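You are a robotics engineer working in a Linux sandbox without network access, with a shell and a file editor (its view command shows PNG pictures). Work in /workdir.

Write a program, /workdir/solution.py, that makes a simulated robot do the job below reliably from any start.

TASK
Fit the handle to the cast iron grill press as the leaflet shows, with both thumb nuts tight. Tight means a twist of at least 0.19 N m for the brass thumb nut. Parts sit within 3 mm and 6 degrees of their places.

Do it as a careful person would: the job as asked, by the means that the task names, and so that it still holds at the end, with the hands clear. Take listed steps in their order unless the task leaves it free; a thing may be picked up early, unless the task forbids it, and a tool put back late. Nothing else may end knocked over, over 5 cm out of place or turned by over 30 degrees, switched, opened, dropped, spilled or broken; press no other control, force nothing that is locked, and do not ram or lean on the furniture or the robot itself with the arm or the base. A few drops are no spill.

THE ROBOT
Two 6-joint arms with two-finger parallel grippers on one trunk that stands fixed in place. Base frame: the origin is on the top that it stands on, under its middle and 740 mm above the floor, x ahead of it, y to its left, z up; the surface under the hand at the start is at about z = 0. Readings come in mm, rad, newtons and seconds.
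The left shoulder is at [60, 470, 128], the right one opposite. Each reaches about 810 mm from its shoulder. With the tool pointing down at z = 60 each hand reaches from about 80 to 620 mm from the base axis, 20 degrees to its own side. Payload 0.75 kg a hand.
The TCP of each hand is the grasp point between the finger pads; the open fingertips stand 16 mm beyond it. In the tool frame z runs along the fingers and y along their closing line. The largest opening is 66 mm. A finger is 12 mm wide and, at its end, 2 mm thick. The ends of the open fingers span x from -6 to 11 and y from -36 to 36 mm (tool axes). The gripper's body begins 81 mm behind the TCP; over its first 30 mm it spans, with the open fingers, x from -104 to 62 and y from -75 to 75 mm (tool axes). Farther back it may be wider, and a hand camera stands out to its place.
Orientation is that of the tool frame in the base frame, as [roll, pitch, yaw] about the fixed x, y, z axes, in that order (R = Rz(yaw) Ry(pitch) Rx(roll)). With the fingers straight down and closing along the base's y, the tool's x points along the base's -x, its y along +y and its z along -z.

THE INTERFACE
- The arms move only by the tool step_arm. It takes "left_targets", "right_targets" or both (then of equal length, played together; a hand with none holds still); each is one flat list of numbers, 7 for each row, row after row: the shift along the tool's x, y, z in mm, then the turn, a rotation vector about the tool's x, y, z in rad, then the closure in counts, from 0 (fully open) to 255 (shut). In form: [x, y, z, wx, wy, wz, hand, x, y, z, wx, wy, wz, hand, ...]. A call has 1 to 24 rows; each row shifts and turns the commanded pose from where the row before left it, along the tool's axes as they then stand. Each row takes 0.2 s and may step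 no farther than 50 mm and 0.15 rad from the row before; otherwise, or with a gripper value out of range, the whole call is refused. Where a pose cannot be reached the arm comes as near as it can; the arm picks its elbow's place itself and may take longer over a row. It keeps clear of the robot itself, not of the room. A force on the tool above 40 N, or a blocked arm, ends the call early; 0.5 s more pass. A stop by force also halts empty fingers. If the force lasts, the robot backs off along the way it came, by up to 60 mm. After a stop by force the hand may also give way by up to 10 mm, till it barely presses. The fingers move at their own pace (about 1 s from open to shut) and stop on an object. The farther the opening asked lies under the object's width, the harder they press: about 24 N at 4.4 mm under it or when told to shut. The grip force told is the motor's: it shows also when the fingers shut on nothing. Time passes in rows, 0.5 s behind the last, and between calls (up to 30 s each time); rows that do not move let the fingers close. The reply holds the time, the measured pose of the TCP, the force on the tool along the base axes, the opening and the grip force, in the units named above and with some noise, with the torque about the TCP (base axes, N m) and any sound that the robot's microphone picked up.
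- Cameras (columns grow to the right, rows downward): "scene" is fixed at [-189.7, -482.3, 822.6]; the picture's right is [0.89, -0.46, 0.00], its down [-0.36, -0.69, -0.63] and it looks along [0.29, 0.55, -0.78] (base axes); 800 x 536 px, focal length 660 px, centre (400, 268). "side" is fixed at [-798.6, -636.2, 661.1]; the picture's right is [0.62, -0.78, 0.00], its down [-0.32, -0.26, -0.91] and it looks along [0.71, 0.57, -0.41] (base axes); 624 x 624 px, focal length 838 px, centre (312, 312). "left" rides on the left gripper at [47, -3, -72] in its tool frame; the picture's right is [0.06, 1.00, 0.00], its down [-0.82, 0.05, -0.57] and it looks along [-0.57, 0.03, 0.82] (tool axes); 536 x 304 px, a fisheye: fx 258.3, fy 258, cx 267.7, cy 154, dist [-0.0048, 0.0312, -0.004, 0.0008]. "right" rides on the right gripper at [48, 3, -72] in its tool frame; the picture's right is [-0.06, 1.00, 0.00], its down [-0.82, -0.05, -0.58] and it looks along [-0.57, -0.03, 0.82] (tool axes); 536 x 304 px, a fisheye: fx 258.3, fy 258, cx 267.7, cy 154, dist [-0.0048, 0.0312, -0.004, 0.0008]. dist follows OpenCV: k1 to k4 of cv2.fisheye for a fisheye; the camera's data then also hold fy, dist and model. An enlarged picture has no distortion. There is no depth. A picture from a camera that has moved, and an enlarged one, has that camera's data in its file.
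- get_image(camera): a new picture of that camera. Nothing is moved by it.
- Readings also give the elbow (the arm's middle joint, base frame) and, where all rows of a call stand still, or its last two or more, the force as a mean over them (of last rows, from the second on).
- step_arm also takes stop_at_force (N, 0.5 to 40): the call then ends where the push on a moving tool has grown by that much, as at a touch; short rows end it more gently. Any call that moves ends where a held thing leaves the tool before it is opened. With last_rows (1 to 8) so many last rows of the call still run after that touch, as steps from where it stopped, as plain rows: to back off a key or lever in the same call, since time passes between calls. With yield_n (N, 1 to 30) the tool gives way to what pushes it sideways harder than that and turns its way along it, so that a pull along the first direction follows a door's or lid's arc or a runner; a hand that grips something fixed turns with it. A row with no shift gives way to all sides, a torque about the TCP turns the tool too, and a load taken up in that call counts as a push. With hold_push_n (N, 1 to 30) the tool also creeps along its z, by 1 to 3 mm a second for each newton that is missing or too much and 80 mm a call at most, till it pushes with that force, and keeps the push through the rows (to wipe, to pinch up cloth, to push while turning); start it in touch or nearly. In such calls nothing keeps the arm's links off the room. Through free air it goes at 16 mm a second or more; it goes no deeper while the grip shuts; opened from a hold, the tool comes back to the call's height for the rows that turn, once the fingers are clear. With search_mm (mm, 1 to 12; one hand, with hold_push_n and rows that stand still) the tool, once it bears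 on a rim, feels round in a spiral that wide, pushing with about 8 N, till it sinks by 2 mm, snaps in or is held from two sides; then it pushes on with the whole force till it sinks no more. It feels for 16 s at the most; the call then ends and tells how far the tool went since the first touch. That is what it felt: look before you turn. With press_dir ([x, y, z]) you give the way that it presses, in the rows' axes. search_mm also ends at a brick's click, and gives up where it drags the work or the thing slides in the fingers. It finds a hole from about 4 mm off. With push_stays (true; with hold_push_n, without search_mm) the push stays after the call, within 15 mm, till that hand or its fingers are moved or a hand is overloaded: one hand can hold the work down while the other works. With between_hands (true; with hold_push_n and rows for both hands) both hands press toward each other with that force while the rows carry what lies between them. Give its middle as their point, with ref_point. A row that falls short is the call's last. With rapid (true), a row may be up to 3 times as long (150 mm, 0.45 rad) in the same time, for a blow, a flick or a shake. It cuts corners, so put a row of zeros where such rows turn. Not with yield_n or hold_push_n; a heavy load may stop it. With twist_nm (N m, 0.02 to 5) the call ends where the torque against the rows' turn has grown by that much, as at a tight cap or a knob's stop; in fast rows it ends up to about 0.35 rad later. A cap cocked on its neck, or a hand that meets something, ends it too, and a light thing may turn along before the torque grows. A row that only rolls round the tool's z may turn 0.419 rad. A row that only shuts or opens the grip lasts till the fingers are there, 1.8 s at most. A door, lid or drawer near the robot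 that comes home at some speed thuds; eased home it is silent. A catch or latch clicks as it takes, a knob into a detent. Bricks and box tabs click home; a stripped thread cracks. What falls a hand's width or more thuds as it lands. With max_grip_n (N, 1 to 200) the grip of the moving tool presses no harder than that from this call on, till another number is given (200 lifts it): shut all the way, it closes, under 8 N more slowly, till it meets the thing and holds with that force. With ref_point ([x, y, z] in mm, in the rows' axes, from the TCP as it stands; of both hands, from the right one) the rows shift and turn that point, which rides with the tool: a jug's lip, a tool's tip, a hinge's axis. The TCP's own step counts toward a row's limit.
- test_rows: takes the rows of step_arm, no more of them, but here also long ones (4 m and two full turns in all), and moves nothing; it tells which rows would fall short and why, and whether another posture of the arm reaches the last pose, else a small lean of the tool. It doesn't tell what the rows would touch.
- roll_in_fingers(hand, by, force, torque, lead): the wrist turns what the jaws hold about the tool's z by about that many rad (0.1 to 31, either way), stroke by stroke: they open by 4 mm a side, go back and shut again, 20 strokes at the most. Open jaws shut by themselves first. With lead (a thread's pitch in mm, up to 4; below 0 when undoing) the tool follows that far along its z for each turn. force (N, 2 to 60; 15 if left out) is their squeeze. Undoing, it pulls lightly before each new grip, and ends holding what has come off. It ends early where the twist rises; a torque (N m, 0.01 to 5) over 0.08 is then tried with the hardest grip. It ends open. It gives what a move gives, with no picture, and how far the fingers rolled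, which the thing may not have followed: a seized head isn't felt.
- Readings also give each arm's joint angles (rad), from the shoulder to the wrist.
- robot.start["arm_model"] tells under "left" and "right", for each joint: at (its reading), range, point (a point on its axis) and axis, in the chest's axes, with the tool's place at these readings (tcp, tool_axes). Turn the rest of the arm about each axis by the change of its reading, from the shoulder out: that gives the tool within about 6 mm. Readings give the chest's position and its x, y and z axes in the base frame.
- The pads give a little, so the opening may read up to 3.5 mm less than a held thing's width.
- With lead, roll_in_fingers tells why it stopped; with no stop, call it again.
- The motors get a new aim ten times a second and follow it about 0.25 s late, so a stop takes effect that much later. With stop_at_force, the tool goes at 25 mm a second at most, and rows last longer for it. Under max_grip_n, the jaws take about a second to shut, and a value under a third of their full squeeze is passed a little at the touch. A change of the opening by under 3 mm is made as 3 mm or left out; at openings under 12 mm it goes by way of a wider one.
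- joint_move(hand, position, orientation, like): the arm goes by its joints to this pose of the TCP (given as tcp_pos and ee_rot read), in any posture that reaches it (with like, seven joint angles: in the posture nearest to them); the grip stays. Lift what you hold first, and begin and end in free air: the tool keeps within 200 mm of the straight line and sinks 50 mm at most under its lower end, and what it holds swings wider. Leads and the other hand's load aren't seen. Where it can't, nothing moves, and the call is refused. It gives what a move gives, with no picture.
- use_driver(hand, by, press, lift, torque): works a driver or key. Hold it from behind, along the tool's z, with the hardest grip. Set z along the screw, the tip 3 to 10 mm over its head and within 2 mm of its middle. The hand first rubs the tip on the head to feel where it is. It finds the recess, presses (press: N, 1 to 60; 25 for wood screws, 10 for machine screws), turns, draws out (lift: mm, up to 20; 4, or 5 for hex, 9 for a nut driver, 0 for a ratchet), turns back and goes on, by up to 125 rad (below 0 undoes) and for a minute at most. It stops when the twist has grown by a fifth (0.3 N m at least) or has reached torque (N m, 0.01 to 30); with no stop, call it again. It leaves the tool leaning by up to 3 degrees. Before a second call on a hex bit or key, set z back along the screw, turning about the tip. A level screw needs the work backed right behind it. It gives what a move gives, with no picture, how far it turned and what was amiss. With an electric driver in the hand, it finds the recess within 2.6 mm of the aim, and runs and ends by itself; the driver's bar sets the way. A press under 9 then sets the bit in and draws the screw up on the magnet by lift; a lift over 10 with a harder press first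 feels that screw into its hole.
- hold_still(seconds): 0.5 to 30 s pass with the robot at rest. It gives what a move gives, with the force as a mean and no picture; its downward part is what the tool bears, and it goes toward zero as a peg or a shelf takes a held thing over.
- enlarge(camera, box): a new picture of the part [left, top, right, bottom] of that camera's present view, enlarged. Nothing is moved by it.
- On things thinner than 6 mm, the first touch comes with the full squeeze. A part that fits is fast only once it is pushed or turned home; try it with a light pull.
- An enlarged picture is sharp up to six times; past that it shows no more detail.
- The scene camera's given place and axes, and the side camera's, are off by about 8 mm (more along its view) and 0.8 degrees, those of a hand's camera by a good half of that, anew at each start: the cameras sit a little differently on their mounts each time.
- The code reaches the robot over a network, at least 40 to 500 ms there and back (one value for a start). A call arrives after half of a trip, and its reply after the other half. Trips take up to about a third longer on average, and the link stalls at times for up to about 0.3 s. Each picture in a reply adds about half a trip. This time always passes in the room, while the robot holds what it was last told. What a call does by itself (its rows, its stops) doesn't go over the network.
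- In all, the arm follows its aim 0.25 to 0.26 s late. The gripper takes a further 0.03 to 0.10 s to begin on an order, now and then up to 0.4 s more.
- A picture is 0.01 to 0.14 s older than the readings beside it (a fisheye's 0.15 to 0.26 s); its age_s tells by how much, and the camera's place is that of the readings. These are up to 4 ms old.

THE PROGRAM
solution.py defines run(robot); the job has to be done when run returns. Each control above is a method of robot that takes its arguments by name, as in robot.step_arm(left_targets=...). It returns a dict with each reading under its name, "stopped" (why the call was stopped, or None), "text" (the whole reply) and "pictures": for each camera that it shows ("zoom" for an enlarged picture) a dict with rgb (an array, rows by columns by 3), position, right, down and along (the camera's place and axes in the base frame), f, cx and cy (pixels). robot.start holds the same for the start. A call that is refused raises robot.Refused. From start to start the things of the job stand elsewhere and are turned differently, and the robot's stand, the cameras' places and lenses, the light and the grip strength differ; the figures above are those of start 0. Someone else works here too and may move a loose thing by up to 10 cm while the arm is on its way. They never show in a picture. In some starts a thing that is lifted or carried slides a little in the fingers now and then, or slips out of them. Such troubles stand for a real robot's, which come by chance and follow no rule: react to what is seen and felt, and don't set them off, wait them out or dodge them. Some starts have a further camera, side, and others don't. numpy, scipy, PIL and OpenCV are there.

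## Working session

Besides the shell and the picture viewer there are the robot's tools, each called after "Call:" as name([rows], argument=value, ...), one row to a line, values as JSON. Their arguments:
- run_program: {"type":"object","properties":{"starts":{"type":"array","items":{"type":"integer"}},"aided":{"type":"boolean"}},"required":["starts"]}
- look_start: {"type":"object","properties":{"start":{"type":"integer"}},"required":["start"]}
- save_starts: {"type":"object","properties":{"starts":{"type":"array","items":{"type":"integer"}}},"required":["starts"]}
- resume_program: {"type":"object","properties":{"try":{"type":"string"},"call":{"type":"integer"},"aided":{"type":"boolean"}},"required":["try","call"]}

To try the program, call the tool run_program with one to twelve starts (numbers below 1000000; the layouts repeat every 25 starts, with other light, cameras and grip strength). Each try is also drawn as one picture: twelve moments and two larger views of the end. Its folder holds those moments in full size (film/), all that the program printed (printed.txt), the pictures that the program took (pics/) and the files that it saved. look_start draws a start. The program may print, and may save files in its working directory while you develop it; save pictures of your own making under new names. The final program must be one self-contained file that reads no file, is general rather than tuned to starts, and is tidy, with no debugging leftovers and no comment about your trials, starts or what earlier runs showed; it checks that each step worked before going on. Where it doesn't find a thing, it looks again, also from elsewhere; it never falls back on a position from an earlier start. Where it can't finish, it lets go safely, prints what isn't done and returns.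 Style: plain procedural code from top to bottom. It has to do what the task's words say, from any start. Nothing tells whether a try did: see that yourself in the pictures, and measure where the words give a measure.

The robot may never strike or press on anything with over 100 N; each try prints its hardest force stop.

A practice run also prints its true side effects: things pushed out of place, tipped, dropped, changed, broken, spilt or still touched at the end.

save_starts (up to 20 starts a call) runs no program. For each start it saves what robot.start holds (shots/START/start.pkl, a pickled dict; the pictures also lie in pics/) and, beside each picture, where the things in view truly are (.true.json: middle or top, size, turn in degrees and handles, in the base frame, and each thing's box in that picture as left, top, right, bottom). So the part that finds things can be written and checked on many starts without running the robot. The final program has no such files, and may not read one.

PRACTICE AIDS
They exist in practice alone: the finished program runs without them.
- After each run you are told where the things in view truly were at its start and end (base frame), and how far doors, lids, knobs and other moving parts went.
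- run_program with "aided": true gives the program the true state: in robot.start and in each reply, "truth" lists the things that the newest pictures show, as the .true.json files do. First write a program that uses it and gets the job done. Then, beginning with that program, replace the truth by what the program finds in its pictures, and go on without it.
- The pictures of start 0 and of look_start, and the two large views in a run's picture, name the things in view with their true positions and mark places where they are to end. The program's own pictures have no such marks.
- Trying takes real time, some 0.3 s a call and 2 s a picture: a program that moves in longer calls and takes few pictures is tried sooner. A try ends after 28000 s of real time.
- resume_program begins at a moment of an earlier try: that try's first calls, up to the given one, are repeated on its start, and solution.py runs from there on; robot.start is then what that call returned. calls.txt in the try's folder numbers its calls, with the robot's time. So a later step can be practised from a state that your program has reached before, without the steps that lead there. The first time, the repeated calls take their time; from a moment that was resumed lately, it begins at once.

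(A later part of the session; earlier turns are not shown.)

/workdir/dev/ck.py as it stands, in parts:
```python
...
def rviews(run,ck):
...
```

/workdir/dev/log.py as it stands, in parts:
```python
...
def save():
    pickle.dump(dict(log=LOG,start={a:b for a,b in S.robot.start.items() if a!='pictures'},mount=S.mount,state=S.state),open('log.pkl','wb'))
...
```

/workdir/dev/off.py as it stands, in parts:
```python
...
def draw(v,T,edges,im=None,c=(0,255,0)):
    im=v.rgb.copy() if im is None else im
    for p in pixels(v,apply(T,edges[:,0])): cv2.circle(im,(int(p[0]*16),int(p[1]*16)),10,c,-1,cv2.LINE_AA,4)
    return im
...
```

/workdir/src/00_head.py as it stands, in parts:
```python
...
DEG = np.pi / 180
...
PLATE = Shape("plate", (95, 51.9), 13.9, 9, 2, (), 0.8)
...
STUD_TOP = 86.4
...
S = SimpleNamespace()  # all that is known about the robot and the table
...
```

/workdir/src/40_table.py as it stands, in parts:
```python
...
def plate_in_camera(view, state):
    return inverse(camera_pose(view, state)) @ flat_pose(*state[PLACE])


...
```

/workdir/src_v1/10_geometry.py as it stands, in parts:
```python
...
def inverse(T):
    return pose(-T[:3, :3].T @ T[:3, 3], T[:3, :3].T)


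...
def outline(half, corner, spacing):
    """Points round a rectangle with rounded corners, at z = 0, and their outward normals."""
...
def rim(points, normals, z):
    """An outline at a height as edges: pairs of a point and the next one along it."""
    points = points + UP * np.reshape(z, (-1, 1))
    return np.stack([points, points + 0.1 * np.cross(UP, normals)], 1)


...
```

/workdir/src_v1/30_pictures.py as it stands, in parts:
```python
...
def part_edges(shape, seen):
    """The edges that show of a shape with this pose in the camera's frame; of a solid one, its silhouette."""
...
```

```bash
cd /workdir && for n in 304 307 317 322 315 306 311 314; do echo == $n; grep -E "MISHAP|TRUTH|<|reach |stage|TIGHT|screw|pulled" runs/023_start$n/notes.txt | grep -v CHECKP | cut -c1-140 | uniq -f2 | head -24; done
```

```text
== 304
[75 167s] reach 75.9 [0. 0. 0.] (-1, 36) [-40, -51]
[87 201s]   pulled 7 5.7 [ 2.17 -0.23 -0.4 ] [-4.5, -2.7, -0.9]
[88 203s]   pulled 9.17075326913104 5.7 [-1.92 -1.01 -0.22] [-1.0, 3.8, 2.1]
[95 217s] reach 40.1 [25.53  1.53  0.23] (1, 27) [-25, -15]
[106 245s]   pulled 7 5.7 [ 4.78  2.53 -0.48] [-3.6, -0.3, 1.2]
[107 248s]   pulled 11.782575387321543 5.7 [ 0.33  2.38 -0.86] [-2.6, -2.7, 1.9]
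[113 259s] reach 10.6 [44.79 -0.31  0.08] None [0, -3]
[116 265s] stage [190. 156.   0.] 3.1360620202628353
[333 665s] screw left 1 [-0.   0.5]
[387 780s] MISHAP a nut is not where it was
[400 799s] screw left 1 [-0.  0.]
[414 821s] TIGHT 0.30400000000000005
[424 838s] screw right -1 [-0.  1.]
[474 949s] TIGHT 0.30400000000000005
== 307
[76 150s] reach 26.5 [0. 0. 0.] (-1, 21) [40, -19]
[87 173s]   pulled 7 5.6 [ 6.6  -2.6  -0.29] [-2.5, 5.4, 0.8]
[88 176s]   pulled 13.602613893292101 5.7 [-1.47 -3.48 -0.27] [-2.5, 3.9, 0.0]
[94 184s] reach 6.1 [15.81  1.02 -0.14] (1, 9) [50, 2]
[103 200s]   pulled 7 5.7 [ 2.67 -1.73  0.21] [-6.2, -4.9, 0.0]
[104 202s]   pulled 9.669017410133847 5.6 [-0.84 -2.77  0.16] [-2.6, 0.8, 1.3]
[110 210s] reach 0.2 [23.06  2.15 -0.08] None [59, 6]
[296 484s] screw right 1 [-0.  0.]
[346 581s] TIGHT 0.30400000000000005
[354 589s] screw right -1 [-0.  0.]
[410 691s]    <step_arm> ['stopped in row 15 (right hand): the held thing left the tool; the commanded pose is now the measured one'] stoppe
[418 701s] TIGHT 0.2565
== 317
[13 27s]    TRUTH sausage roller frame [155.0, -75.0, -253.0] yaw -90.0 tilt 0 [-280.0, -226.0]
[77 163s] reach 0.0 [0. 0. 0.] None [98, 122]
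[79 169s]    TRUTH notched side rail [155.0, 308.0, -256.0] yaw 0.0 tilt 0 [-276.0, -236.0]
[79 169s]    TRUTH black keeper bar [155.0, 218.0, -269.0] yaw -90.0 tilt 0 [-276.0, -262.0]
[79 169s]    TRUTH black keeper bar [155.0, 263.0, -269.0] yaw -90.0 tilt 0 [-276.0, -262.0]
[79 169s]    TRUTH notched side rail [155.0, 353.0, -256.0] yaw 0.0 tilt 0 [-276.0, -236.0]
[280 473s] screw right 1 [-0.  0.]
[343 593s] MISHAP a nut is not where it was
[350 602s] screw right 1 [-0.  0.]
[365 628s]    <step_arm> ['stopped in row 19 (right hand): the held thing left the tool; the commanded pose is now the measured one'] stoppe
[369 632s] MISHAP a nut is not where it was
[376 640s] screw right 1 [-0.  0.]
[394 665s] TIGHT 0.30400000000000005
[402 674s] screw right -1 [-0.  0.]
[458 772s] TIGHT 0.30400000000000005
== 322
[77 176s] reach 38.0 [0. 0. 0.] (-1, 36) [1, -28]
[87 201s]   pulled 7 5.8 [ 4.73  2.58 -1.56] [-4.2, 4.5, -0.8]
[88 205s]   pulled 11.734969820110422 5.8 [-0.25  4.16 -1.45] [-1.9, -1.9, 0.0]
[94 214s] reach 0.6 [24.91 -3.39 -0.22] None [16, 5]
[214 440s] stage [ 154. -216.    4.] -1.818118780222605
[224 465s] MISHAP the fingers did not shut on the nut as they should
[302 646s]    TRUTH brass thumb nut [48.0, -195.0, 13.0] yaw 20.0 tilt 4 [4.0, 22.0]
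[370 761s] screw right 1 [-0.  0.]
[421 870s] TIGHT 0.30400000000000005
[431 888s] screw left -1 [-0.  0.]
[481 996s] TIGHT 0.30400000000000005
== 315
[76 146s] reach 41.6 [0. 0. 0.] (-1, 39) [0, -32]
[86 169s]   pulled 7 5.8 [ 7.52  2.74 -0.2 ] [-3.2, 0.5, -0.2]
[87 172s]   pulled 14.524896453248601 5.8 [-0.87  3.76 -0.17] [-4.2, 1.7, -0.4]
[93 180s] reach 0.0 [29.25 -5.03 -0.24] None [19, 7]
[275 442s] screw right 1 [-0.  0.]
[335 550s] TIGHT 0.30400000000000005
[345 565s] screw left -1 [-0.  0.]
[411 683s] MISHAP a nut is not where it was
[418 691s] screw left -1 [-0.  0.]
[434 715s] TIGHT 0.30400000000000005
== 306
[75 142s] reach 56.8 [0. 0. 0.] (-1, 45) [-17, -41]
[85 165s]   pulled 7 5.9 [ 6.2   3.48 -1.73] [-4.6, 2.2, 0.0]
[86 168s]   pulled 13.199244681956856 5.6 [-0.59  2.9  -1.64] [-0.9, -4.9, 2.5]
[92 176s] reach 6.4 [32.37 -3.57 -0.27] (-1, 6) [2, 1]
[101 193s]   pulled 7 5.9 [2.08 0.62 0.49] [-4.5, 7.6, 0.2]
[102 195s]   pulled 9.081844399842083 5.9 [-0.02  1.19  0.22] [-3.3, 0.1, 0.5]
[108 203s] reach 0.0 [37.39 -6.24 -0.3 ] None [7, 7]
[293 476s] screw right 1 [-0.  0.]
[356 593s] TIGHT 0.2565
[366 608s] screw left -1 [-0.  0.]
[428 722s] MISHAP a nut is not where it was
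[435 730s] screw left -1 [-0.  0.]
[457 760s] MISHAP a nut is not where it was
[470 776s] screw left -1 [-0.  0.]
[485 799s]    <step_arm> ['stopped in row 22 (left hand): the held thing left the tool; the commanded pose is now the measured one'] stopped
[489 802s] MISHAP a nut is not where it was
[502 818s] screw left -1 [-0.  0.]
[517 839s] TIGHT 0.30400000000000005
== 311
[75 149s] reach 41.4 [0. 0. 0.] (-1, 6) [-26, -13]
[86 171s]   pulled 7 5.7 [ 1.03 -0.49  0.19] [-4.3, -3.7, 0.3]
[92 180s] reach 39.2 [2.86 1.02 0.03] (-1, 6) [-25, -10]
[101 197s]   pulled 7 5.7 [ 0.84 -0.24 -0.47] [-3.7, -2.6, -0.6]
[107 206s] reach 38.1 [5.7  4.34 0.06] (1, 33) [-26, -7]
[116 225s]   pulled 7 5.7 [ 3.89 -0.56 -0.22] [-4.8, -4.4, -0.5]
[117 228s]   pulled 10.890509129984764 5.7 [ 0.27 -0.77 -0.41] [-0.9, 3.6, 0.6]
[123 237s] reach 0.6 [28.13  5.84 -0.13] None [6, 7]
[325 542s] screw right 1 [-0.  0.]
[379 649s] TIGHT 0.30400000000000005
[387 659s] screw right -1 [-0.  0.]
[438 758s] TIGHT 0.30400000000000005
== 314
[77 181s] reach 4.6 [0. 0. 0.] (-1, 6) [32, 1]
[88 206s]   pulled 7 5.8 [ 2.2  -0.65 -0.3 ] [-3.8, -2.3, 0.2]
[89 209s]   pulled 9.200368431828878 5.8 [ 0.59 -1.15 -0.3 ] [-3.8, -0.8, 0.4]
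[95 218s] reach 0.4 [4.   1.62 0.02] None [35, 6]
[145 312s]    <step_arm> ['stopped in row 7 (left hand): the held thing left the tool; the commanded pose is now the measured one'] stopped 
[145 312s] MISHAP the standoff slipped out of the fingers
[292 569s] screw left 1 [-0.  0.]
[350 688s] TIGHT 0.30400000000000005
[366 715s] screw right -1 [-0.  0.]
[412 822s] TIGHT 0.30400000000000005
```

```bash
cd /workdir && sed -n '/^\[34[0-9] /,$p' runs/023_start306/notes.txt | sed -n '1,14p;46,100p' | cut -c1-165
```

```text
[344 571s]    on nut [ 0.29 -1.03 73.8 ] 0.72 84
[347 575s]   took 1.0 [-0.12  0.2  -0.51  1.31 -0.48  3.64] 22.0
[351 585s]    on nut [ 1.96  3.25 73.63] 0.7 70
[355 590s]   took 0.5 [-0.15 -0.07 -0.67 -0.02 -0.05  2.18] 22.9
[356 593s] TIGHT 0.2565
[358 596s] CHECKPOINT t1 call 358
[364 607s] plate left True 0.88 71 0.6 [ 0.77  0.82 -0.53 -2.83 -0.02  2.23] [1.47 0.26 3.54] [170.58 -68.5 ] -101.42
[366 608s]    on nut [ 0.3  -0.72 80.93] 0.87 99
[366 608s] screw left -1 [-0.  0.]
[370 614s]    on nut [ 0.98  0.8  79.82] 0.79 92
[372 616s]   took 0.7 [-0.26  0.48  0.15  0.06  0.24 -0.17] 22.3
[376 624s]    on nut [ 0.87  1.01 79.45] 0.9 104
[378 627s]   took 0.8 [-0.41  0.44 -0.49  0.3   0.17  1.73] 22.6
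[382 636s]    on nut [ 0.26  0.59 78.13] 0.81 91
[485 799s]    <step_arm> ['stopped in row 22 (left hand): the held thing left the tool; the commanded pose is now the measured one'] stopped in row 22 (left hand): t
[489 802s]    on nut [ 1.8   3.22 73.99] 0.3 29
[489 802s] MISHAP a nut is not where it was
[494 808s] plate left False 0.77 62 5.4 [ 0.75  0.47 -0.46 -2.5   0.48  3.53] [1.56 0.28 3.74] [183.45 -78.81] -108.95
[497 812s] plate left True 0.95 124 0.2 [ 0.79  0.64 -0.66 -2.73  0.13  2.91] [1.57 0.17 3.67] [184.98 -81.57] -110.56
[500 816s] plate left True 0.82 63 0.7 [ 0.81  0.69 -0.59 -2.75  0.13  2.89] [1.63 0.12 3.65] [185.12 -81.49] -110.55
[502 818s]    on nut [ 0.41 -0.6  74.95] 0.89 102
[502 818s] screw left -1 [-0.  0.]
[506 824s]    on nut [ 0.64  2.3  74.8 ] 0.84 87
[509 827s]   took 0.9 [ 0.78 -0.27 -0.44  0.22  0.77 -2.62] 22.9
[514 831s]    on nut [ 0.9  -0.38 74.17] 0.72 83
[516 834s]   took 0.9 [ 0.66 -0.22 -1.22  0.08  0.67 -1.78] 22.0
[517 839s] TIGHT 0.30400000000000005
[519 842s] CHECKPOINT t2 call 519
```

```bash
cd /workdir && sed -n '/^\[21[0-9] /,/^\[24[0-9] /p' runs/023_start322/notes.txt | cut -c1-200;  sed -n '/^\[16[0-9] /,/^\[17[0-9] /p' runs/023_start319/notes.txt | cut -c1-200; grep "stud" runs/023_start319/notes.txt | grep -v MISH | cut -c1-120| tail -9; ls runs/023_start319/pics | grep png | sed -n '48,58p'
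```

```text
[214 440s] look right [  54.61 -191.32] [('nut', [54.8, -190.1, 3.9], 1.98), ('nut', [155.6, -271.5, 4.2], 1.52)] 2 [ 123.31 -247.49]
[214 440s] stage [ 154. -216.    4.] -1.818118780222605
[219 452s] pick nut -1.8 [-15.  20.] 37.6 0.92 [ 0.05 -0.13 -0.21]
[223 459s]   down [-0.42 -0.79 -0.12  0.    0.01 -0.  ]
[224 465s] MISHAP the fingers did not shut on the nut as they should
[230 475s] look right [  54.86 -190.22] [('nut', [53.7, -190.2, 3.8], 1.93)] 2 [  95.08 -266.76]
[236 490s] pick nut 1.4 [165. -24.] 37.6 0.83 [ 0.54 -0.28  0.18]
[238 495s]   down [ 0.42  0.17 -0.55 -0.    0.    0.  ]
[239 501s] MISHAP the fingers did not shut on the nut as they should
[246 516s] look right [  54.24 -190.46] [('nut', [52.7, -191.6, 3.7], 1.92)] 2 [  97.39 -266.66]
[161 300s] held 0.98 108 0 0 [-0.54 -0.22 -0.27 -0.03 -0.11 -0.  ] 14.4
[161 300s] over 3.0 1.9 [75.89 18.11]
[165 307s] plate left True 1.0 68 0.5 [ 0.98  0.37  0.04 -3.25 -1.88  0.56] [-4.4   2.68 -3.43] [172.66 -41.55] 90.91
[166 307s] stud -1 False 0.92 61 6.2 [-1.64 -2.65 -0.01]
[169 311s] plate left True 1.0 79 0.3 [ 0.98  0.31  0.03 -3.23 -1.88  0.55] [-4.4   2.66 -3.42] [172.29 -41.78] 91.0
[169 311s] MISHAP a stud is not where it was
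[180 334s] look left [250. 204.] [('standoff', [250.9, 205.1, -0.6], 1.75)] 4 [126.22 201.62]
[185 346s] pick standoff 3.9 [-15. -24.] 30 0.93 [ 0.44 -2.58  0.32]
[188 351s]   down [ 0.28 -0.68 -0.91 -0.   -0.    0.  ]
[191 355s] held 1.0 100 0 0 [-1.43 -0.22 -1.26 -0.04 -0.02 -0.  ] 14.8
[191 355s] over 3.0 2.0 [-104.    -23.98]
[195 362s] plate left True 1.0 34 0.2 [ 0.99  0.33  0.07 -3.2  -1.87  0.58] [-4.38  2.65 -3.42] [172.39 -41.8 ] 90.98
[196 362s] stud -1 False 1.0 2 0.6 [-0.41  0.02 -0.17]
[199 368s] plate left True 1.0 72 1.6 [ 0.96 -0.03 -0.03 -3.09 -1.85  0.52] [-4.23  2.67 -3.57] [171.27 -44.82] 91.15
[199 368s] MISHAP a stud is not where it was
[209 390s] look left [250. 204.] [('standoff', [251.5, 204.2, -0.4], 1.83)] 4 [126.79 200.02]
[214 402s] pick standoff 3.9 [-15. -24.] 30 0.93 [-1.09 -0.42  1.97]
[220 411s]   down [ 0.27 -0.66 -0.53 -0.01 -0.    0.  ]
[223 415s] held 1.0 103 0 0 [ 0.08 -0.21 -0.28 -0.11 -0.38 -0.  ] 14.8
[223 415s] over 3.0 2.0 [-103.85  -23.62]
[227 422s] plate left True 1.0 36 1.6 [ 1.01  0.33  0.11 -3.01 -1.94  0.48] [-4.12  2.7  -3.56] [171.29 -43.86] 91.14
[228 422s] stud -1 False 0.88 7 0.8 [-0.54  0.01 -0.39]
[231 428s] plate left True 1.0 79 0.2 [ 1.    0.3   0.1  -2.99 -1.94  0.47] [-4.11  2.7  -3.57] [170.61 -42.9 ] 90.89
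[231 428s] MISHAP a stud is not where it was
[241 450s] look left [250. 204.] [('standoff', [250.5, 205.5, -0.6], 1.74)] 4 [125.18 200.1 ]
[246 461s] pick standoff 3.9 [-15. -24.] 30 0.91 [-0.82 -0.06 -0.09]
[249 466s]   down [-0.27  0.81 -0.02  0.   -0.    0.01]
[252 470s] held 1.0 103 0 0 [-0.25 -0.21  0.07 -0.    0.08  0.  ] 14.8
[252 470s] over 3.0 2.0 [-104.11  -24.08]
[256 477s] plate left True 1.0 36 0.4 [ 1.06  0.38  0.11 -2.95 -1.99  0.44] [-4.08  2.7  -3.56] [170.71 -42.54] 90.91
[257 477s] stud -1 False 0.67 18 3.3 [-0.07 -1.38 -1.73]
[260 484s] plate left True 1.0 75 0.1 [ 1.05  0.38  0.11 -2.92 -2.    0.43] [-4.09  2.7  -3.57] [169.97 -43.59] 90.76
[260 484s] MISHAP a stud is not where it was
[270 506s] look left [250. 204.] [('standoff', [251.6, 204.7, -0.6], 1.73)] 4 [124.91 199.66]
[275 518s] pick standoff 3.9 [-15. -24.] 30 0.92 [-1.07  0.18 -0.51]
[279 525s]   down [-0.5   0.09 -0.56  0.01 -0.    0.  ]
[282 528s] held 0.98 101 0 0 [ 0.44 -0.27 -0.35  0.3   0.05 -0.  ] 14.8
[282 528s] over 3.0 2.0 [-104.24  -24.05]
[286 536s] plate left True 1.0 36 0.4 [ 1.13  0.42  0.07 -2.9  -2.07  0.41] [-4.08  2.7  -3.57] [170.07 -43.2 ] 90.78
[287 536s] stud -1 False 0.78 28 3.7 [ 0.21 -1.56 -1.98]
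[290 542s] plate left True 1.0 79 0.3 [ 1.13  0.49  0.09 -2.92 -2.08  0.42] [-4.1   2.69 -3.56] [169.05 -44.58] 90.69
[290 542s] MISHAP a stud is not where it was
[301 565s] look left [250. 204.] [('standoff', [251.8, 204.2, -0.7], 1.7)] 4 [125.03 199.42]
[306 577s] pick standoff 3.9 [-15. -24.] 30 0.9 [-1.43 -0.02 -0.87]
[309 582s]   down [ 0.31 -0.59 -0.1  -0.   -0.   -0.  ]
[312 585s] held 1.0 102 0 0 [ 0.14 -0.2  -0.61  0.02  0.2  -0.  ] 14.8
[312 585s] over 3.0 2.0 [-104.31  -24.2 ]
[316 593s] plate left True 1.0 36 0.5 [ 1.25  0.49  0.01 -2.89 -2.17  0.42] [-4.11  2.69 -3.55] [169.27 -44.2 ] 90.71
[317 593s] stud -1 False 0.84 27 3.9 [-0.18 -1.7  -2.1 ]
[320 599s] plate left True 1.0 80 0.1 [ 1.25  0.47  0.01 -2.88 -2.16  0.42] [-4.1   2.69 -3.55] [168.06 -45.41] 90.57
[320 599s] MISHAP a stud is not where it was
[330 621s] look left [250. 204.] [('standoff', [252.3, 205.3, -0.5], 1.8)] 4 [125.2  198.16]
[335 633s] pick standoff 3.9 [-15. -24.] 30 0.93 [-1.5  -0.27 -0.82]
[339 640s]   down [ 0.63 -0.25 -0.18  0.    0.    0.  ]
[342 643s] held 1.0 101 0 0 [-0.38 -0.18 -0.27 -0.1   0.38  0.  ] 14.8
[342 643s] over 3.0 2.0 [-104.43  -24.38]
[346 651s] plate left True 1.0 35 0.5 [ 1.35  0.53 -0.03 -2.89 -2.25  0.38] [-4.1   2.68 -3.54] [168.17 -44.9 ] 90.61
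[347 651s] stud -1 False 1.0 9 0.1 [ 0.   -0.01 -0.14]
[350 657s] plate left True 1.0 78 0.1 [ 1.35  0.5  -0.04 -2.87 -2.25  0.37] [-4.1   2.68 -3.54] [167.42 -46.71] 90.4
[350 657s] MISHAP a stud is not where it was
[360 679s] look left [250. 204.] [('standoff', [252.5, 205.9, -0.6], 1.71)] 4 [124.93 197.52]
[365 690s] pick standoff 3.9 [-15. -24.] 30 0.9 [-0.65 -0.92 -0.06]
[369 697s]   down [ 0.38 -0.6   0.52 -0.   -0.    0.  ]
[372 700s] held 1.0 101 0 0 [-1.38 -0.14 -0.28 -0.26  0.1   0.  ] 14.8
[372 700s] over 3.0 2.0 [-104.6  -24.1]
[376 708s] plate left True 1.0 35 0.5 [ 1.46  0.57 -0.07 -2.87 -2.35  0.32] [-4.09  2.67 -3.53] [167.57 -46.15] 90.44
[377 708s] stud -1 False 1.0 10 0.3 [-0.18 -0.01 -0.19]
[380 715s] plate left True 1.0 73 0.2 [ 1.46  0.51 -0.09 -2.86 -2.33  0.32] [-4.08  2.67 -3.53] [166.66 -47.59] 90.24
[380 715s] MISHAP a stud is not where it was
[132 256s] stud 1 True 1.0 66 0.9 [-0.32  0.09 -0.21]
[166 307s] stud -1 False 0.92 61 6.2 [-1.64 -2.65 -0.01]
[196 362s] stud -1 False 1.0 2 0.6 [-0.41  0.02 -0.17]
[228 422s] stud -1 False 0.88 7 0.8 [-0.54  0.01 -0.39]
[257 477s] stud -1 False 0.67 18 3.3 [-0.07 -1.38 -1.73]
[287 536s] stud -1 False 0.78 28 3.7 [ 0.21 -1.56 -1.98]
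[317 593s] stud -1 False 0.84 27 3.9 [-0.18 -1.7  -2.1 ]
[347 651s] stud -1 False 1.0 9 0.1 [ 0.   -0.01 -0.14]
[377 708s] stud -1 False 1.0 10 0.3 [-0.18 -0.01 -0.19]
203_left.png
216_zoom.png
221_zoom.png
228_zoom.png
232_left.png
233_zoom.png
236_left.png
247_zoom.png
253_zoom.png
262_zoom.png
267_left.png
```

```bash
cd /workdir && cat > /tmp/t.py <<'E'
import sys; sys.path.insert(0,'/workdir/dev')
from ck import *
run='023_start319'; V=rviews(run,f'runs/{run}/ck_s1.pkl'); ims=[]
for k,v in V.items():
    if v.e['n'] in (165,166,195,196,257,287): print(k,v.e['n'],v.e['args'],v.rgb.shape); ims.append(cv2.resize(v.rgb,(int(v.rgb.shape[1]*300/v.rgb.shape[0]),300)))
top=np.hstack(ims[:3]); bot=np.hstack(ims[3:]); bot=np.pad(bot,((0,0),(0,top.shape[1]-bot.shape[1]),(0,0)))
Image.fromarray(np.vstack([top,bot])).save('/tmp/m.png')
L=S.L['log']
last=None
for e in L:
    if 'truth' in e['r']:
        p=[(t['centre'],t['yaw']) for t in e['r']['truth'] if 'plate' in t['name']]
        if p and p!=last: print(e['n'],p); last=p
E
python3 /tmp/t.py; grep -E "plate left|fingers" runs/023_start319/notes.txt | cut -c1-140 | head -16
```

```text
199 165 {'camera': 'left'} (304, 536, 3)
200 166 {'camera': 'left', 'box': [214, 4, 304, 94]} (536, 536, 3)
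232 195 {'camera': 'left'} (304, 536, 3)
233 196 {'camera': 'left', 'box': [218, 2, 308, 92]} (536, 536, 3)
299 257 {'camera': 'left', 'box': [223, 1, 313, 91]} (536, 536, 3)
331 287 {'camera': 'left', 'box': [223, 0, 313, 90]} (536, 536, 3)
1 [([131.0, -44.0, 44.0], -101.0)]
87 [([156.0, -42.0, 44.0], -87.0)]
88 [([157.0, -42.0, 44.0], -87.0)]
89 [([160.0, -42.0, 44.0], -85.0)]
106 [([164.0, -43.0, 44.0], -87.0)]
107 [([167.0, -44.0, 44.0], -89.0)]
[30 59s] fingers right 0.53 24 0.6 [ 5.96  4.78 -6.24] [ 6.54  4.62 -6.38]
[45 90s] plate left True 0.99 133 1.2 [ 0.39  0.    0.18 -2.78 -1.18  0.68] [0.31 0.79 1.88] [132.81 -42.4 ] 79.55
[48 96s] plate left True 0.97 101 1.1 [ 1.2  -0.02  0.12 -2.95 -1.65  1.53] [-4.25  1.62  0.27] [132.17 -42.28] 79.73
[51 102s] plate left True 0.99 109 0.6 [ 1.18  0.1  -0.07 -3.19 -1.63  1.34] [-4.15  1.86  0.15] [133.43 -42.26] 79.52
[55 114s] plate left True 1.0 117 0.8 [ 1.05  0.06  0.22 -3.18 -1.91  0.84] [-4.83  2.74 -1.22] [135.35 -42.35] 79.2
[58 118s] plate left True 1.0 92 0.5 [ 1.08  0.21  0.1  -3.24 -1.88  0.85] [-4.65  3.06 -1.66] [135.75 -42.46] 79.15
[62 129s] plate left True 0.98 108 0.4 [ 0.99  0.17  0.12 -3.15 -1.89  0.72] [-4.46  3.23 -1.96] [135.61 -42.08] 79.12
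[66 137s] plate left True 1.0 101 0.3 [ 1.02  0.2   0.1  -3.14 -1.86  0.67] [-4.48  3.16 -2.15] [135.57 -41.93] 79.11
[67 137s] fingers left 0.61 28 0.5 [-4.48  3.16 -2.15] [-4.53  3.23 -2.76]
[100 204s] plate left True 0.99 73 0.3 [ 0.96  0.18  0.15 -3.15 -1.85  0.59] [-4.46  3.14 -2.25] [165.37 -40.33] 94.49
[113 227s] plate left True 1.0 112 0.2 [ 0.95  0.37 -0.03 -3.22 -1.72  0.55] [-4.29  2.56 -3.58] [172.39 -41.19] 90.95
[131 256s] plate left True 0.98 58 0.3 [ 0.95  0.33 -0.04 -3.21 -1.71  0.57] [-4.31  2.58 -3.58] [172.48 -41.39] 90.9
[165 307s] plate left True 1.0 68 0.5 [ 0.98  0.37  0.04 -3.25 -1.88  0.56] [-4.4   2.68 -3.43] [172.66 -41.55] 90.91
[169 311s] plate left True 1.0 79 0.3 [ 0.98  0.31  0.03 -3.23 -1.88  0.55] [-4.4   2.66 -3.42] [172.29 -41.78] 91.0
[195 362s] plate left True 1.0 34 0.2 [ 0.99  0.33  0.07 -3.2  -1.87  0.58] [-4.38  2.65 -3.42] [172.39 -41.8 ] 90.98
[199 368s] plate left True 1.0 72 1.6 [ 0.96 -0.03 -0.03 -3.09 -1.85  0.52] [-4.23  2.67 -3.57] [171.27 -44.82] 91.15
```

View /tmp/m.png

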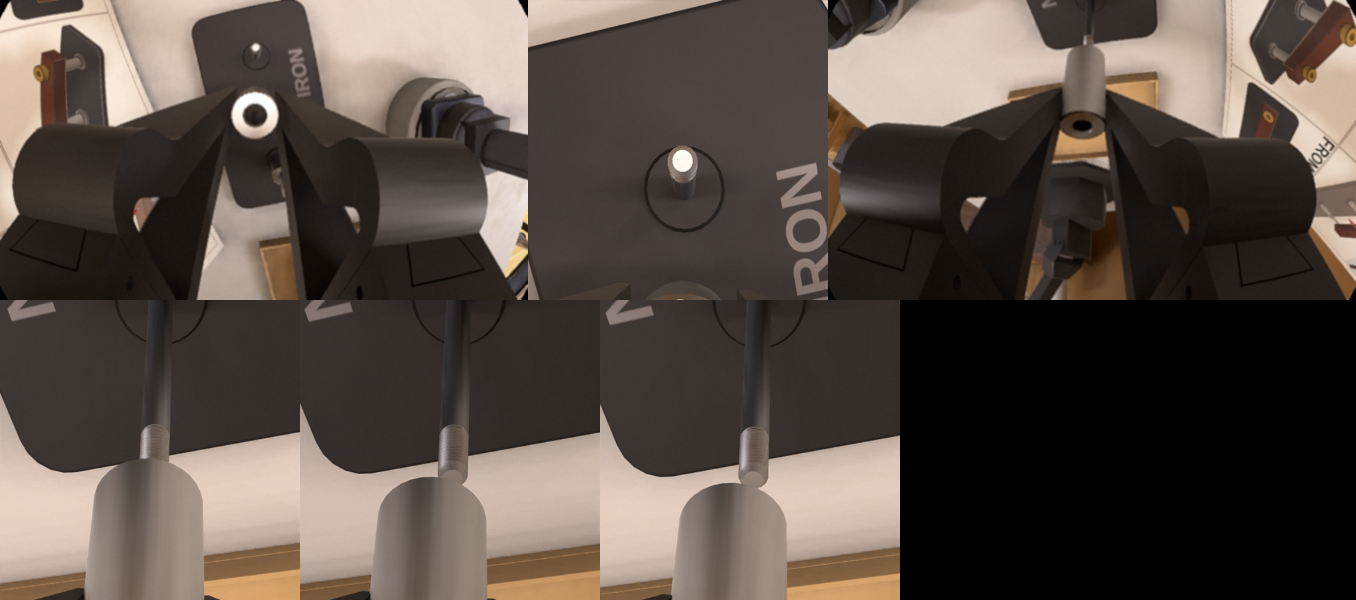

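```bash
cd /workdir && cat > /tmp/t.py <<'E'
import sys; sys.path.insert(0,'/workdir/dev')
from ck import *
run='023_start319'; V=rviews(run,f'runs/{run}/ck_s1.pkl'); ims=[]
for k in (199,200):
    v=V[k]; st=V[200].state; T=plate_in_camera(v,st); ring=outline((1,1),1,0.2)[0]; c=np.array([-48,0,0])
    E=np.vstack([part_edges(PLATE,T),rim(c+2*ring,ring,STUD_TOP),rim(c+11*ring,ring,9),rim(c+3*ring,ring,16)])
    im=draw(v,T,E); ims.append(cv2.resize(im,None,fx=600/im.shape[0],fy=600/im.shape[0])[:,250 if k==199 else 0:850]); print(v.q/DEG, v.given[:3,3], inverse(T)[:3,3])
Image.fromarray(np.hstack(ims)).save('/tmp/m.png')
E
python3 /tmp/t.py; cat runs/023_*/notes.txt | grep -E "\] stud" | awk '{print $5,$8}' | sort -k2 -n | awk '{printf "%s ",$2} END{print ""}'
```

```text
[ 72.66  26.03  68.78  13.09  71.38 146.32] [179.6 -74.4 239.9] [-31.86  -3.05 236.94]
[ 72.65  26.03  68.78  13.1   70.81 146.31] [180.2 -75.4 240.5] [-32.85  -3.56 237.53]
0.1 0.1 0.2 0.3 0.3 0.3 0.3 0.3 0.3 0.4 0.4 0.4 0.4 0.4 0.4 0.4 0.4 0.5 0.5 0.5 0.6 0.6 0.6 0.6 0.6 0.6 0.6 0.6 0.7 0.7 0.7 0.7 0.7 0.7 0.8 0.8 0.8 0.9 0.9 0.9 0.9 0.9 1.0 1.0 1.0 1.0 1.1 1.1 1.1 1.1 1.1 1.2 1.3 1.3 1.3 1.3 1.4 1.6 1.6 1.7 1.8 1.8 1.9 1.9 2.0 2.0 2.0 2.2 2.2 2.4 2.4 3.0 3.2 3.3 3.4 3.4 3.7 3.9 5.5 6.2 
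```

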